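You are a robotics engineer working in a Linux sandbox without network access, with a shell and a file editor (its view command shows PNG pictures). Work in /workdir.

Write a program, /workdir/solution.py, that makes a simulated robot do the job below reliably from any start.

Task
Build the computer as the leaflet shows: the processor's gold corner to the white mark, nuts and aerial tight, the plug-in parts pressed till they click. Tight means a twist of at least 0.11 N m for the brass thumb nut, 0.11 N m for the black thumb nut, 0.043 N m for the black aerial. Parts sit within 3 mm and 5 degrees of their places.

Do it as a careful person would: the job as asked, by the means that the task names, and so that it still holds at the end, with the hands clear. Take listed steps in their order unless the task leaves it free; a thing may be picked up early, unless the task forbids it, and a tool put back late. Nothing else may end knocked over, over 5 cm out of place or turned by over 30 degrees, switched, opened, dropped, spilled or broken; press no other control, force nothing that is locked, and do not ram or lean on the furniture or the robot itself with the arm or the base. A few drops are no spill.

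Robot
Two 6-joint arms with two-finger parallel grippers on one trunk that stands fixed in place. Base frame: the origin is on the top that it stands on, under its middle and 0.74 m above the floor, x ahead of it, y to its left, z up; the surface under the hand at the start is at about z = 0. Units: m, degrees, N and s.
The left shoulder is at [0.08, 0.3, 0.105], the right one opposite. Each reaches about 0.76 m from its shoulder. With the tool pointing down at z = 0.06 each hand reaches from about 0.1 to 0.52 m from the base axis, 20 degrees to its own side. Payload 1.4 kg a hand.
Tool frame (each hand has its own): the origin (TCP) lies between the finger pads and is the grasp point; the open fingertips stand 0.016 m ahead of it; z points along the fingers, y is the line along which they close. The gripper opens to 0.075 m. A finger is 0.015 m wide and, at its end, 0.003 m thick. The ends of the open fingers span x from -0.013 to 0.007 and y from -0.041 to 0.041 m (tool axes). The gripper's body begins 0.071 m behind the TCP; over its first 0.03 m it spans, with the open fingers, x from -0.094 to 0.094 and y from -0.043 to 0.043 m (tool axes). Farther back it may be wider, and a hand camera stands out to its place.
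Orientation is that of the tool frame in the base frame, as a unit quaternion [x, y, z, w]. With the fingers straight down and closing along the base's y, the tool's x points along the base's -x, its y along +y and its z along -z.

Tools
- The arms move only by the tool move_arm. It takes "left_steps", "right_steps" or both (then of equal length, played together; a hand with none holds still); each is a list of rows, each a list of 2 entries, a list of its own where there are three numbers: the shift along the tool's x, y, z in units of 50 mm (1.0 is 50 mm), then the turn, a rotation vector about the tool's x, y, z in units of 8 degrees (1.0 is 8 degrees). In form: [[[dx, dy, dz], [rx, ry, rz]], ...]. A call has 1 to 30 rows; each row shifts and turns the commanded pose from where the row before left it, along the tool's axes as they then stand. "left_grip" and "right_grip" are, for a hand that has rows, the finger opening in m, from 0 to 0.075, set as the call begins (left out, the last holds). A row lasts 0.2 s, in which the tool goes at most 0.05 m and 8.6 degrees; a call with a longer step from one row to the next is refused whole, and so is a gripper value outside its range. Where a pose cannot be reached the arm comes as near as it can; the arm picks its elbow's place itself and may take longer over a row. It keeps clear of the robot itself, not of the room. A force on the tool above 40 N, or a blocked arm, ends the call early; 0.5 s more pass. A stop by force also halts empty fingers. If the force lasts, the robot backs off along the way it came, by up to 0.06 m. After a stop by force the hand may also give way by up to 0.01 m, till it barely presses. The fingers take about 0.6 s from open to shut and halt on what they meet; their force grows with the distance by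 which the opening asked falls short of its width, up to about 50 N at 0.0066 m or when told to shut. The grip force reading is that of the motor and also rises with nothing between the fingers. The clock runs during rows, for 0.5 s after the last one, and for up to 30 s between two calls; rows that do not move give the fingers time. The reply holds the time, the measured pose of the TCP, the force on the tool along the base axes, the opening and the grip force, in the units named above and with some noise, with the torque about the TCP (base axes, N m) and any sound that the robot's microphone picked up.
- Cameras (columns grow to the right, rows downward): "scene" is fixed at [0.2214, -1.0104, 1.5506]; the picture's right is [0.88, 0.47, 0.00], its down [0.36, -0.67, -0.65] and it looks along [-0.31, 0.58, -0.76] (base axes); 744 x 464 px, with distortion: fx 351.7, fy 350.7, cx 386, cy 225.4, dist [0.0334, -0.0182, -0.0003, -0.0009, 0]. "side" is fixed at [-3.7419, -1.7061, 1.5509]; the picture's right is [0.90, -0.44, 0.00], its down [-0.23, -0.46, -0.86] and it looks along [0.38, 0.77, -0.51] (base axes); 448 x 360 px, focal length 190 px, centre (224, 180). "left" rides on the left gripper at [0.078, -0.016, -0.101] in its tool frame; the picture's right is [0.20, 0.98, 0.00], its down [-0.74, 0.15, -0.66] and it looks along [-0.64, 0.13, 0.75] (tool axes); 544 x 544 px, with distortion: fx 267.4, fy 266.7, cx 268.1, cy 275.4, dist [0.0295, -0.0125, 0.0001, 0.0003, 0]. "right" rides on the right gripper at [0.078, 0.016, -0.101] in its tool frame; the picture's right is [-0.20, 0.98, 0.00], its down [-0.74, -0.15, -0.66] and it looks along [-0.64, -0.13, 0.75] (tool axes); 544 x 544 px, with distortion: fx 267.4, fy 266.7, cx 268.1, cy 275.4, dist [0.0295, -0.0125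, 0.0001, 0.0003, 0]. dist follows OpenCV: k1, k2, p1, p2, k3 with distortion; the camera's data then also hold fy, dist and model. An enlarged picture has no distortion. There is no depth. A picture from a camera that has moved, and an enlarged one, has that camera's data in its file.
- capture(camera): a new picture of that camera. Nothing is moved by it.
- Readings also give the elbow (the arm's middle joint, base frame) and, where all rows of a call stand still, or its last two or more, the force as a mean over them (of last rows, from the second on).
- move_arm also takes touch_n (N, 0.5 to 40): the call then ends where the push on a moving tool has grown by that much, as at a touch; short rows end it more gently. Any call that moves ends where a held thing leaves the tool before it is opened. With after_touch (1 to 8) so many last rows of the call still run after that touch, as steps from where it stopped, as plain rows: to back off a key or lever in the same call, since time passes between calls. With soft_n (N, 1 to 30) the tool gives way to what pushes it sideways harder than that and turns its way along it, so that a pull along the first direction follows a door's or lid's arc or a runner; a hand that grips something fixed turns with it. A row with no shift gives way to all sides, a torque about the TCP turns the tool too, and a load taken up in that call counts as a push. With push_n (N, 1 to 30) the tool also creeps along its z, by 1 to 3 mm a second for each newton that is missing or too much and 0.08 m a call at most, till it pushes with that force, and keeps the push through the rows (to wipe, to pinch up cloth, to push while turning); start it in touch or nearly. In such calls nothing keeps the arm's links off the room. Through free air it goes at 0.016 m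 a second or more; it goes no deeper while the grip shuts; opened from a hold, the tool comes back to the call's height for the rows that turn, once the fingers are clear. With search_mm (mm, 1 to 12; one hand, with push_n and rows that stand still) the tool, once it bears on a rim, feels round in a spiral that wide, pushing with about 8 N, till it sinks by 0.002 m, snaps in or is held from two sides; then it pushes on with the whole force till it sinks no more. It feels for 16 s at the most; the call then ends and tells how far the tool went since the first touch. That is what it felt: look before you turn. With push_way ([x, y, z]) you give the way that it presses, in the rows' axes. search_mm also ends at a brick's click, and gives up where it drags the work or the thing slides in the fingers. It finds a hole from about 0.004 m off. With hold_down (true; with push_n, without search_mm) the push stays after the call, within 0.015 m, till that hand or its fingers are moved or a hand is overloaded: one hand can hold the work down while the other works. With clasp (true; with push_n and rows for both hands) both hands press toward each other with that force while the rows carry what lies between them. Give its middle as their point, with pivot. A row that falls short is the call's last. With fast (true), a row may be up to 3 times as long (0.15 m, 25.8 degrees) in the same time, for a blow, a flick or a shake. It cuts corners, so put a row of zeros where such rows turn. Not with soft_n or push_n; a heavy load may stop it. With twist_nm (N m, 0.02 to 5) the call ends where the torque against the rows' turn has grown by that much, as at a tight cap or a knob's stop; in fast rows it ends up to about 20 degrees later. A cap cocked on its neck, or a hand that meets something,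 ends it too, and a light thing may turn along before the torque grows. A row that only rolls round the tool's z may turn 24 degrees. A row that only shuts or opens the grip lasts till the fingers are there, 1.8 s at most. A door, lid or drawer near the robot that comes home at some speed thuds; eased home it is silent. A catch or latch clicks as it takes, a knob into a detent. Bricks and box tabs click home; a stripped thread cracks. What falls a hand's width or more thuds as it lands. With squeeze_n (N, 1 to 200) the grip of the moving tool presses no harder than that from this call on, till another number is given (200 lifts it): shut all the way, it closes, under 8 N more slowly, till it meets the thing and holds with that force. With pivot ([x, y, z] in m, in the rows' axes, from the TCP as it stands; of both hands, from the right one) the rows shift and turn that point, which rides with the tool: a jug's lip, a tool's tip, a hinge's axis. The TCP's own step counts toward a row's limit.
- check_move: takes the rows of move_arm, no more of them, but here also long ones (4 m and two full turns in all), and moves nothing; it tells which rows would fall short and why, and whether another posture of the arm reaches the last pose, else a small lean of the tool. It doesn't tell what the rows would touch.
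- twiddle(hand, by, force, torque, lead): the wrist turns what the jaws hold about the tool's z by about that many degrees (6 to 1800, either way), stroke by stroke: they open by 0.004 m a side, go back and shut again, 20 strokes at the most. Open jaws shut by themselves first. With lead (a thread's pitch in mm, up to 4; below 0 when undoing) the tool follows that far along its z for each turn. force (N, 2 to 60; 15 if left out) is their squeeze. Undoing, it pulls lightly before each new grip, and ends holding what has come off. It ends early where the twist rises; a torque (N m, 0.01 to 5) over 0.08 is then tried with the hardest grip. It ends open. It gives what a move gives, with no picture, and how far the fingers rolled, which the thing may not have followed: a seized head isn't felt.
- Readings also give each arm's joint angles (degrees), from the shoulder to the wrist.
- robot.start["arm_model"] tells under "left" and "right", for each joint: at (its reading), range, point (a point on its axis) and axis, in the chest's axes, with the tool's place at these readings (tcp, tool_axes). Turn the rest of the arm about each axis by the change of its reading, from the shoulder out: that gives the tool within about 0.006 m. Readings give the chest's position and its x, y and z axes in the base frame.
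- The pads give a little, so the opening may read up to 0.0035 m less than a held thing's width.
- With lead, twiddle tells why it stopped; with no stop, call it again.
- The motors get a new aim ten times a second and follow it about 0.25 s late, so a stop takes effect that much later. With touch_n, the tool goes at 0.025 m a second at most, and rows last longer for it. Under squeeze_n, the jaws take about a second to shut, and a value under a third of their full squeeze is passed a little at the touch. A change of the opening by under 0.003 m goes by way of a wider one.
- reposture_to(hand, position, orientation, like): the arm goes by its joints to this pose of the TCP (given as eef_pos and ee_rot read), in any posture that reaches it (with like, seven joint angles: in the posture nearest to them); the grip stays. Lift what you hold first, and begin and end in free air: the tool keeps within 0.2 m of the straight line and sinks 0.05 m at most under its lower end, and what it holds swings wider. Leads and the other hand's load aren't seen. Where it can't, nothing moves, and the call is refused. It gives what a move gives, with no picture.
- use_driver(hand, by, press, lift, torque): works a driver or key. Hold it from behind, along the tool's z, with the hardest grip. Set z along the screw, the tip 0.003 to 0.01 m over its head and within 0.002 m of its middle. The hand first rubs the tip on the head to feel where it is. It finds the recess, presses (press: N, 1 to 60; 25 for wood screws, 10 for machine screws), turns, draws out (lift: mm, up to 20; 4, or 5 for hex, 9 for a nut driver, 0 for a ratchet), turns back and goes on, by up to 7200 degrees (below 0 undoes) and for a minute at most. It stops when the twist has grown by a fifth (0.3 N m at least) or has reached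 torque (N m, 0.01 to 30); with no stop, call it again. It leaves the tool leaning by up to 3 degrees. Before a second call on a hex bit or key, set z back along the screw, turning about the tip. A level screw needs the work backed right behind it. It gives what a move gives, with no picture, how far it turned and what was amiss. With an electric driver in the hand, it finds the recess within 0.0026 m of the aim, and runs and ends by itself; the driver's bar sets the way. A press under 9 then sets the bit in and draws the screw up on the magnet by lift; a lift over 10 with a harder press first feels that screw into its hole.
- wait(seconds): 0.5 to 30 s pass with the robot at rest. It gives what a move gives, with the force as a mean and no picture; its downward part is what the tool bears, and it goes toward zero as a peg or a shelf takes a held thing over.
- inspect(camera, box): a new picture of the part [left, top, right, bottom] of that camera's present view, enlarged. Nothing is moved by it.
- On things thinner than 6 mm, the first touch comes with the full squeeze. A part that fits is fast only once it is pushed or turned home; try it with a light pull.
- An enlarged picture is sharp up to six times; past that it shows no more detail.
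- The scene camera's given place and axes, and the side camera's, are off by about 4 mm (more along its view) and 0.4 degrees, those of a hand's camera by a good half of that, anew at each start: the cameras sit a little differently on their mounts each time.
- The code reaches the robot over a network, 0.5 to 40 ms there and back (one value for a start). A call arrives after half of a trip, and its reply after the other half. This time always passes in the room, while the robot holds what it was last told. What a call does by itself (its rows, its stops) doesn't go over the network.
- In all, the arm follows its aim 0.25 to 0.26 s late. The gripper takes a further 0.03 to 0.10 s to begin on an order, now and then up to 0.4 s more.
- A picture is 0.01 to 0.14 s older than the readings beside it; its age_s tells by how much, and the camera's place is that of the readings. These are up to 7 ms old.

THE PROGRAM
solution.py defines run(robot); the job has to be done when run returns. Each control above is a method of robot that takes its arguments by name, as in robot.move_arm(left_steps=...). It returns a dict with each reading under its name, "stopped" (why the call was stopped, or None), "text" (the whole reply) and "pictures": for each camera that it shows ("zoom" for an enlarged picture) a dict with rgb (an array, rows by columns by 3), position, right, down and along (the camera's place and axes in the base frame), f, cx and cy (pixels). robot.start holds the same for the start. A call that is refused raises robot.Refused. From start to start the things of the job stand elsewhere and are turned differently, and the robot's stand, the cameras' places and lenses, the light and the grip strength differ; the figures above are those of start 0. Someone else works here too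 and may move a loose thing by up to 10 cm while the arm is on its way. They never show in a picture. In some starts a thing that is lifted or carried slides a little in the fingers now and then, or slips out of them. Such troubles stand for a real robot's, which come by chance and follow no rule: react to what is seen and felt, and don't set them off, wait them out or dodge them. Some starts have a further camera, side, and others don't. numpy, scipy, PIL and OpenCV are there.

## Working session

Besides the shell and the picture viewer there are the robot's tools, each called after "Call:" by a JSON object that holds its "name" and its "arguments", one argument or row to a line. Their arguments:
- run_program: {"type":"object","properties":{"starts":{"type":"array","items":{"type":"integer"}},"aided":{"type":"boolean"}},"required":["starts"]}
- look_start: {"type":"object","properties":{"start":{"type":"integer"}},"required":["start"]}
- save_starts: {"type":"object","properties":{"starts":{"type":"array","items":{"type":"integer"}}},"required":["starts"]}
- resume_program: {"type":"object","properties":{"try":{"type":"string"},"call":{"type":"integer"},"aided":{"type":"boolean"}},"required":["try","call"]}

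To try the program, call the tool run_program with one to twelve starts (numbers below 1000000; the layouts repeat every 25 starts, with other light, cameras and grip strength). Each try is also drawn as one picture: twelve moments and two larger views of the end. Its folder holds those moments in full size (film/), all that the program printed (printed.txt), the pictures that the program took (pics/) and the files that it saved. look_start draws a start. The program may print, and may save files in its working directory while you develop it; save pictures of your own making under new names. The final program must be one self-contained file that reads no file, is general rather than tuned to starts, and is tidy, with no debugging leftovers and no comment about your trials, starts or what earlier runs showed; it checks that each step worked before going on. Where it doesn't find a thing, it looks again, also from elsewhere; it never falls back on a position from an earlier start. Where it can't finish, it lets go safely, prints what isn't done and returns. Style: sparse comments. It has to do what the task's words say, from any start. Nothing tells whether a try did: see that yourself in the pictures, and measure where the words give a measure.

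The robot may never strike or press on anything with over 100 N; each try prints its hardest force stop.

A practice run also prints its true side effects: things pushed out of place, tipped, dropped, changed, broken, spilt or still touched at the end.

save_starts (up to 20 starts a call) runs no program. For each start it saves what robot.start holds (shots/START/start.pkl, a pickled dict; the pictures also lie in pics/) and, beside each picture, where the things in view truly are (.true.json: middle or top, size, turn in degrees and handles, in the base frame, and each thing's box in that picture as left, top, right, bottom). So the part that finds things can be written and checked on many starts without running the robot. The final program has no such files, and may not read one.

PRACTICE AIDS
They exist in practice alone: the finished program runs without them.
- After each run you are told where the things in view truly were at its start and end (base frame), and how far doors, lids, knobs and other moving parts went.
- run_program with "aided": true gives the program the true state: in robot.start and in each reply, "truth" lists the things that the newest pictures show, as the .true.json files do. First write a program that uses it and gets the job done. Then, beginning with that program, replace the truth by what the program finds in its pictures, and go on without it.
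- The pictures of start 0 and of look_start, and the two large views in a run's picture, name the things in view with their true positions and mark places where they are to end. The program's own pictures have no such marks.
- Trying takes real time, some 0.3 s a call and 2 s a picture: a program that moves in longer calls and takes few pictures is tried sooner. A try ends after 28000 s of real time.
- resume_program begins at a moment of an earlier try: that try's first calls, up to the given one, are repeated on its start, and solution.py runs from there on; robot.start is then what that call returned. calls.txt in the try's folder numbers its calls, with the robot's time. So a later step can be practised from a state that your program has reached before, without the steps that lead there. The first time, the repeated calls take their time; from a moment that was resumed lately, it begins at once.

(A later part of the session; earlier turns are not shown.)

Call:
{"name": "run_program", "arguments": {
  "starts": [0,1,2],
  "aided": true
}}

```text
start 0: the program ran to its end; ended at 141 s after 111 calls; force stops 0; side effects: none; picture: runs/007_start0/film.png
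truly, at the start (base frame, m): main board middle [0.425, 0.275, 0.05], turned -89.0 degrees; processor middle [0.291, 0.465, 0.018], turned -21.0 degrees; heat sink middle [0.16, 0.122, 0.02], turned -23.0 degrees; power supply middle [0.234, -0.243, 0.023], turned 27.0 degrees; black thumb nut middle [0.193, -0.345, 0.008], turned -112.0 degrees; memory stick middle [0.404, -0.196, 0.025], turned -93.0 degrees; disk drive middle [0.464, -0.304, 0.058], turned -93.0 degrees; brass thumb nut middle [0.114, -0.368, 0.008], turned -119.0 degrees; black thumb nut middle [0.268, -0.382, 0.008], turned -112.0 degrees; memory stick middle [0.402, -0.232, 0.025], turned -93.0 degrees; disk drive middle [0.422, -0.301, 0.058], turned -93.0 degrees; cooling fan middle [0.246, 0.332, 0.008], turned -88.0 degrees; network card middle [0.374, -0.298, 0.039], turned -93.0 degrees; orange boot stick middle [0.336, -0.27, 0.034], turned -93.0 degrees; black aerial middle [0.333, -0.32, 0.058], turned -93.0 degrees; parts stand middle [0.4, -0.262, 0.013], turned -93.0 degrees
truly, at the end (base frame, m): main board middle [0.425, 0.275, 0.05], turned -89.0 degrees; processor middle [0.291, 0.465, 0.018], turned -21.0 degrees; heat sink middle [0.16, 0.122, 0.02], turned -23.0 degrees; power supply middle [0.234, -0.243, 0.023], turned 27.0 degrees; black thumb nut middle [0.193, -0.345, 0.008], turned -112.0 degrees; memory stick middle [0.404, -0.196, 0.025], turned -93.0 degrees; disk drive middle [0.464, -0.304, 0.058], turned -93.0 degrees; brass thumb nut middle [0.114, -0.368, 0.008], turned -119.0 degrees; black thumb nut middle [0.268, -0.382, 0.008], turned -112.0 degrees; memory stick middle [0.402, -0.232, 0.025], turned -93.0 degrees; disk drive middle [0.422, -0.301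, 0.058], turned -93.0 degrees; cooling fan middle [0.246, 0.332, 0.008], turned -88.0 degrees; network card middle [0.374, -0.298, 0.039], turned -93.0 degrees; orange boot stick middle [0.336, -0.27, 0.034], turned -93.0 degrees; black aerial middle [0.333, -0.32, 0.058], turned -93.0 degrees; parts stand middle [0.4, -0.262, 0.013], turned -93.0 degrees
12632396]
right t 103.4 cmd [ 0.3269 -0.028   0.1268] err [-0.1 -0.4 -1.8] [-0.17  0.2  -0.11] None [1.3, 0.9, 1.2] [-0.07, 0.02, -0.04] [45.6, 10.4, 0.0, 94.1, 50.7, 90.3, 0.6] 0.075 []
skip frame 90 5 [0.35374087 0.00770279 0.1274422 ]
right t 107.0 cmd [ 0.3548 -0.0071  0.1274] err [ 0.3 -0.7  0.1] [-0.14 -0.18  0.31] None [-2.9, -2.6, -1.1] [0.01, -0.06, 0.02] [41.0, 36.0, 0.0, 55.8, 86.5, 94.9, 70.6] 0.075 []
skip frame 120 0 [0.34428507 0.01738029 0.12632396]
right t 109.1 cmd [ 0.3479 -0.0937  0.1263] err [-0.3  0.7 -2.7] [-0.34  0.   -0.46] None [2.9, 1.7, 1.3] [-0.05, -0.02, -0.02] [32.0, 27.1, 0.0, 71.2, 81.8, 90.2, 32.4] 0.075 []
right t 111.1 cmd [ 0.2938 -0.0935  0.1268] err [ 0.5  0.8 -0.9] [-0.14  0.29  0.09] None [1.6, 0.9, 2.0] [0.0, 0.05, 0.05] [45.3, -0.8, 0.0, 105.2, 57.6, 107.3, 42.4] 0.075 []
right t 114.0 cmd [ 0.3453 -0.08    0.1263] err [-1.7  0.5  0.1] [-0.08 -0.41 -0.08] None [-2.1, -1.6, -2.0] [-0.02, 0.0, -0.02] [38.8, 30.0, 0.0, 66.2, 83.6, 90.3, -6.2] 0.075 []
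right t 116.0 cmd [ 0.3069 -0.118   0.1268] err [ 0.4 -0.1 -2. ] [-0.2   0.06 -0.24] None [1.5, 1.6, 0.2] [-0.02, 0.01, -0.02] [35.5, -5.5, 0.0, 110.7, 50.3, 86.3, -8.4] 0.075 []
right t 118.8 cmd [ 0.3337 -0.0823  0.1274] err [-0.1 -1.2 -0.1] [ 0.19  0.01 -0.32] None [-1.6, -1.7, -0.5] [0.05, 0.02, -0.02] [41.9, 20.3, 0.0, 79.3, 76.9, 86.2, -47.7] 0.075 []
right t 123.8 cmd [ 0.3348 -0.0971  0.1274] err [ 1.6  2.5 -0.9] [-0.06  0.15  0.31] None [2.1, 1.6, 0.6] [0.01, -0.04, 0.06] [32.3, 18.2, 0.0, 82.3, 77.2, 94.4, 61.9] 0.075 []
right t 130.1 cmd [ 0.3243 -0.0726  0.1263] err [ 0.4  0.8 -0.5] [-0.21 -0.14 -0.51] None [1.7, 0.3, 0.1] [0.01, -0.04, -0.01] [47.7, 19.8, 0.0, 81.2, 79.2, 90.2, -71.8] 0.075 []
skip frame 0 0 [0.31790924 0.09625913 0.12632396]
right t 135.3 cmd [0.2638 0.0965 0.1268] err [ 1.2 -0.2  2.2] [0.31 0.29 0.19] None [-0.5, -2.7, -1.1] [0.03, 0.04, 0.06] [66.0, 35.1, 0.0, 57.2, 76.9, 112.3, 63.9] 0.075 []
skip frame 45 0 [0.31530894 0.11001855 0.12632396]
right t 137.9 cmd [0.2769 0.072  0.1268] err [ 1.4  0.8 -1.3] [-0.27  0.06 -0.52] None [1.3, 2.2, -0.6] [-0.04, -0.01, 0.0] [60.8, 22.8, 0.0, 77.8, 55.7, 96.9, 14.8] 0.075 []
skip frame 90 5 [0.30374087 0.10770279 0.1274422 ]
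skip frame -30 5 [0.30480037 0.09290892 0.1274422 ]
skip frame 120 0 [0.29428507 0.11738029 0.12632396]
right t 141.2 cmd [ 0.35 -0.3   0.15] err [-0.3  1.1 -2.3] [-0.15  0.18 -0.6 ] None [-2.3, 1.1, -2.7] [-0.05, -0.03, -0.08] [0.3, -0.1, 0.0, 98.8, 66.5, 90.4, 0.9] 0.075 []

start 1: the program ran to its end; ended at 145 s after 114 calls; force stops 0; side effects: none; picture: runs/007_start1/film.png
truly, at the start (base frame, m): main board middle [0.415, 0.258, 0.05], turned -88.0 degrees; processor middle [0.356, 0.468, 0.018], turned 26.0 degrees; heat sink middle [0.13, 0.171, 0.02], turned -34.0 degrees; power supply middle [0.16, -0.19, 0.023], turned -22.0 degrees; memory stick middle [0.417, -0.219, 0.025], turned -85.0 degrees; disk drive middle [0.491, -0.317, 0.058], turned -85.0 degrees; black thumb nut middle [0.289, -0.416, 0.008], turned -112.0 degrees; memory stick middle [0.42, -0.255, 0.025], turned -85.0 degrees; disk drive middle [0.45, -0.32, 0.058], turned -85.0 degrees; cooling fan middle [0.231, 0.251, 0.008], turned -92.0 degrees; network card middle [0.402, -0.324, 0.039], turned -85.0 degrees; orange boot stick middle [0.36, -0.302, 0.034], turned -85.0 degrees; black aerial middle [0.364, -0.352, 0.058], turned -85.0 degrees; parts stand middle [0.422, -0.285, 0.013], turned -85.0 degrees; pink block middle [0.356, 0.468, 0.008], turned -64.0 degrees; computer frame middle [0.35, 0.0, 0.016], turned -90.0 degrees
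truly, at the end (base frame, m): main board middle [0.415, 0.258, 0.05], turned -88.0 degrees; heat sink middle [0.13, 0.171, 0.02], turned -34.0 degrees; power supply middle [0.16, -0.19, 0.023], turned -22.0 degrees; brass thumb nut middle [0.285, -0.271, 0.008], turned -108.0 degrees; black thumb nut middle [0.212, -0.363, 0.008], turned -62.0 degrees; memory stick middle [0.417, -0.219, 0.025], turned -85.0 degrees; disk drive middle [0.491, -0.317, 0.058], turned -85.0 degrees; brass thumb nut middle [0.215, -0.303, 0.008], turned -113.0 degrees; black thumb nut middle [0.289, -0.416, 0.008], turned -112.0 degrees; memory stick middle [0.42, -0.255, 0.025], turned -85.0 degrees; disk drive middle [0.45, -0.32, 0.058], turned -85.0 degrees; cooling fan middle [0.231, 0.251, 0.008], turned -92.0 degrees; network card middle [0.402, -0.324, 0.039], turned -85.0 degrees; orange boot stick middle [0.36, -0.302, 0.034], turned -85.0 degrees; black aerial middle [0.364, -0.352, 0.058], turned -85.0 degrees; parts stand middle [0.422, -0.285, 0.013], turned -85.0 degrees
0323 0.12679621]
right t 106.5 cmd [ 0.326  -0.0277  0.1271] err [-0.6 -0.2 -1.9] [-0.31  0.26 -0.12] None [1.5, 2.1, 1.5] [0.0, -0.01, -0.03] [45.8, 10.4, 0.0, 94.0, 51.0, 90.3, 0.7] 0.075 []
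skip frame 90 5 [0.35286836 0.00747527 0.12789635]
right t 110.1 cmd [ 0.355  -0.0062  0.1279] err [-0.5 -0.5  1.1] [-0.15 -0.18  0.42] None [-0.2, 0.5, -0.1] [-0.03, 0.02, 0.0] [41.1, 36.1, 0.0, 55.3, 86.8, 94.9, 70.7] 0.075 []
skip frame 120 0 [0.34362299 0.01678202 0.12679621]
right t 112.3 cmd [ 0.3477 -0.0929  0.1268] err [-0.3  0.4 -1.6] [-0.46  0.11  0.11] None [3.4, 2.2, 0.1] [-0.02, -0.04, -0.02] [32.2, 27.5, 0.0, 70.3, 82.6, 90.4, 32.1] 0.075 []
right t 114.3 cmd [ 0.2935 -0.0926  0.1271] err [ 0.2  1.  -0.1] [0.22 0.51 0.05] None [2.3, 0.6, 0.8] [0.0, 0.05, 0.04] [45.4, -0.7, 0.0, 105.0, 57.8, 107.0, 42.7] 0.075 []
right t 117.2 cmd [ 0.3446 -0.0795  0.1268] err [-1.3  0.2  0.3] [-0.02 -0.26  0.03] None [-8.4, -5.7, -3.8] [0.01, -0.09, -0.04] [38.8, 30.0, 0.0, 66.0, 83.8, 90.2, -6.2] 0.075 []
right t 119.2 cmd [ 0.306  -0.1177  0.1271] err [-0.2  0.9  0.8] [-0.17  0.2  -0.11] None [1.3, 2.6, 1.2] [-0.04, -0.02, -0.04] [35.9, -5.6, 0.0, 110.1, 51.0, 86.3, -8.2] 0.075 []
right t 122.1 cmd [ 0.3329 -0.0825  0.1279] err [-1.   0.6 -0.2] [ 0.19  0.17 -0.07] None [-1.3, -1.2, -1.6] [0.01, -0.04, -0.03] [42.2, 20.3, 0.0, 79.2, 77.1, 86.1, -47.6] 0.075 []
right t 127.1 cmd [ 0.335  -0.0962  0.1279] err [ 0.4  2.6 -1.6] [0.1  0.35 0.53] None [3.1, 1.3, 0.2] [0.03, -0.01, 0.02] [32.4, 18.4, 0.0, 82.2, 77.3, 94.2, 61.7] 0.075 []
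right t 133.4 cmd [ 0.3236 -0.0732  0.1268] err [ 0.5 -0.2 -1.1] [-0.3   0.17 -0.51] None [2.1, 1.2, 0.5] [0.01, 0.05, -0.03] [47.6, 19.6, 0.0, 81.4, 79.3, 90.1, -71.9] 0.075 []
skip frame 0 0 [0.31772217 0.09713164 0.12679621]
right t 138.7 cmd [0.2635 0.0974 0.1271] err [ 2.2 -0.2  1.8] [ 0.3   0.04 -0.29] None [3.9, 10.8, 4.5] [-0.11, -0.03, -0.06] [66.1, 35.4, 0.0, 56.8, 77.1, 112.6, 64.3] 0.075 []
skip frame 45 0 [0.3145597  0.11050323 0.12679621]
right t 141.3 cmd [0.276  0.0723 0.1271] err [-1.3  0.3 -2. ] [-0.38  0.26 -0.39] None [0.4, 2.1, 0.5] [-0.05, -0.01, 0.01] [61.2, 22.5, 0.0, 78.2, 55.8, 96.9, 15.1] 0.075 []
skip frame 90 5 [0.30286836 0.10747527 0.12789635]
skip frame -30 5 [0.30503959 0.0937783  0.12789635]
skip frame 120 0 [0.29362299 0.11678202 0.12679621]
right t 144.7 cmd [ 0.35 -0.3   0.15] err [-3.6 -0.3  1.3] [-0.2   0.07 -0.26] None [3.4, -0.1, 2.3] [0.02, 0.08, 0.08] [0.0, -0.8, 0.0, 98.7, 67.2, 90.3, 0.2] 0.075 []

start 2: the program ran to its end; ended at 148 s after 114 calls; force stops 0; side effects: none; picture: runs/007_start2/film.png
truly, at the start (base frame, m): main board middle [0.393, 0.286, 0.05], turned -93.0 degrees; processor middle [0.443, 0.437, 0.018], turned 5.0 degrees; heat sink middle [0.227, 0.233, 0.02], turned -15.0 degrees; power supply middle [0.178, -0.188, 0.023], turned -5.0 degrees; memory stick middle [0.418, -0.238, 0.025], turned -94.0 degrees; disk drive middle [0.478, -0.346, 0.058], turned -94.0 degrees; brass thumb nut middle [0.325, -0.46, 0.008], turned -90.0 degrees; black thumb nut middle [0.373, -0.434, 0.008], turned -84.0 degrees; memory stick middle [0.416, -0.274, 0.025], turned -94.0 degrees; disk drive middle [0.436, -0.343, 0.058], turned -94.0 degrees; cooling fan middle [0.203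, 0.39, 0.008], turned -98.0 degrees; network card middle [0.388, -0.339, 0.039], turned -94.0 degrees; orange boot stick middle [0.35, -0.311, 0.034], turned -94.0 degrees; black aerial middle [0.347, -0.361, 0.058], turned -94.0 degrees; board rest middle [0.393, 0.286, 0.011], turned -93.0 degrees; parts stand middle [0.414, -0.303, 0.013], turned -94.0 degrees
truly, at the end (base frame, m): main board middle [0.393, 0.286, 0.05], turned -93.0 degrees; processor middle [0.443, 0.437, 0.018], turned 5.0 degrees; heat sink middle [0.227, 0.233, 0.02], turned -15.0 degrees; power supply middle [0.178, -0.188, 0.023], turned -5.0 degrees; black thumb nut middle [0.275, -0.351, 0.008], turned -74.0 degrees; memory stick middle [0.418, -0.238, 0.025], turned -94.0 degrees; disk drive middle [0.478, -0.346, 0.058], turned -94.0 degrees; brass thumb nut middle [0.325, -0.46, 0.008], turned -90.0 degrees; black thumb nut middle [0.373, -0.434, 0.008], turned -84.0 degrees; memory stick middle [0.416, -0.274, 0.025], turned -94.0 degrees; disk drive middle [0.436, -0.343, 0.058], turned -94.0 degrees; cooling fan middle [0.203, 0.39, 0.008], turned -98.0 degrees; network card middle [0.388, -0.339, 0.039], turned -94.0 degrees; orange boot stick middle [0.35, -0.311, 0.034], turned -94.0 degrees; black aerial middle [0.347, -0.361, 0.058], turned -94.0 degrees; parts stand middle [0.414, -0.303, 0.013], turned -94.0 degrees
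2]
right t 109.2 cmd [ 0.3273 -0.0284  0.1265] err [-0.3  0.9 -1.7] [-0.21  0.3  -0.1 ] None [1.6, 1.8, 0.9] [0.0, 0.02, -0.01] [45.6, 10.8, 0.0, 93.7, 51.0, 90.2, 0.6] 0.0751 []
skip frame 90 5 [0.35433728 0.00766349 0.12720394]
right t 112.9 cmd [ 0.3545 -0.0076  0.1272] err [-0.4 -0.9  1.6] [ 0.11 -0.13  0.18] None [-3.0, -2.4, -2.2] [-0.02, -0.05, 0.02] [41.0, 35.4, 0.0, 56.5, 86.2, 94.8, 70.6] 0.0751 []
skip frame 120 0 [0.34483153 0.01762661 0.12609002]
right t 115.1 cmd [ 0.3478 -0.0943  0.1261] err [ 0.7  0.7 -2.5] [-0.46  0.34 -0.  ] None [2.5, 1.9, 1.0] [-0.04, -0.03, -0.06] [31.9, 27.5, 0.0, 70.7, 82.3, 90.1, 31.9] 0.0751 []
right t 117.2 cmd [ 0.2939 -0.0941  0.1265] err [ 0.5 -0.9  1.1] [ 0.   0.4 -0. ] None [1.6, 0.7, 0.7] [0.05, -0.02, 0.02] [45.0, -1.0, 0.0, 105.1, 58.0, 107.1, 42.2] 0.0751 []
right t 120.0 cmd [ 0.3457 -0.0804  0.1261] err [-1.2 -0.2 -0.4] [-0.06 -0.15 -0.08] None [-2.7, -1.6, -1.4] [0.0, -0.02, -0.03] [38.5, 30.1, 0.0, 66.2, 83.6, 90.0, -6.4] 0.0751 []
right t 122.1 cmd [ 0.3073 -0.1184  0.1265] err [-1.5  1.  -0.9] [-0.08  0.11 -0.32] None [1.4, 1.6, 1.1] [-0.05, 0.0, -0.01] [35.7, -5.6, 0.0, 110.6, 50.5, 86.2, -8.2] 0.0751 []
right t 125.0 cmd [ 0.3343 -0.0823  0.1272] err [ 0.1 -1.3  0.9] [ 0.19  0.01 -0.32] None [-1.7, -1.5, -1.5] [0.03, -0.02, -0.05] [41.8, 20.3, 0.0, 79.1, 77.0, 86.1, -47.8] 0.0751 []
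right t 130.1 cmd [ 0.3345 -0.0976  0.1272] err [ 0.5  2.6 -0.8] [0.11 0.35 0.42] None [1.7, 1.0, 0.6] [0.05, 0.02, 0.04] [32.2, 18.1, 0.0, 82.6, 77.2, 94.1, 61.7] 0.0751 []
right t 136.3 cmd [ 0.3248 -0.0724  0.1261] err [ 0.7 -0.8 -1.1] [ 0.06  0.1  -0.51] None [1.5, 1.3, -0.3] [0.0, 0.01, -0.03] [47.3, 19.6, 0.0, 81.5, 79.0, 89.9, -72.1] 0.0751 []
skip frame 0 0 [0.31784932 0.09566272 0.12609002]
right t 141.7 cmd [0.2639 0.0959 0.1265] err [ 1.4 -1.2  1.5] [ 0.27  0.04 -0.17] None [-0.9, -3.6, -2.0] [0.01, 0.0, 0.05] [66.0, 34.6, 0.0, 58.2, 76.4, 112.5, 64.1] 0.0751 []
skip frame 45 0 [0.3156883  0.10955446 0.12609002]
right t 144.3 cmd [0.2773 0.0716 0.1265] err [-0.3 -0.6 -1.5] [-0.38  0.26 -0.39] None [3.0, 5.2, 1.2] [-0.09, -0.03, -0.02] [60.8, 22.3, 0.0, 78.5, 55.5, 96.7, 14.7] 0.0751 []
skip frame 90 5 [0.30433728 0.10766349 0.12720394]
skip frame -30 5 [0.30446814 0.09241206 0.12720394]
skip frame 120 0 [0.29483153 0.11762661 0.12609002]
right t 147.7 cmd [ 0.35 -0.3   0.15] err [-0.2  0.6  0.6] [ 0.16 -0.06 -0.33] None [0.4, 1.9, -0.4] [-0.05, -0.03, -0.09] [0.1, -0.2, 0.0, 98.3, 66.9, 90.0, 0.4] 0.0751 []
```

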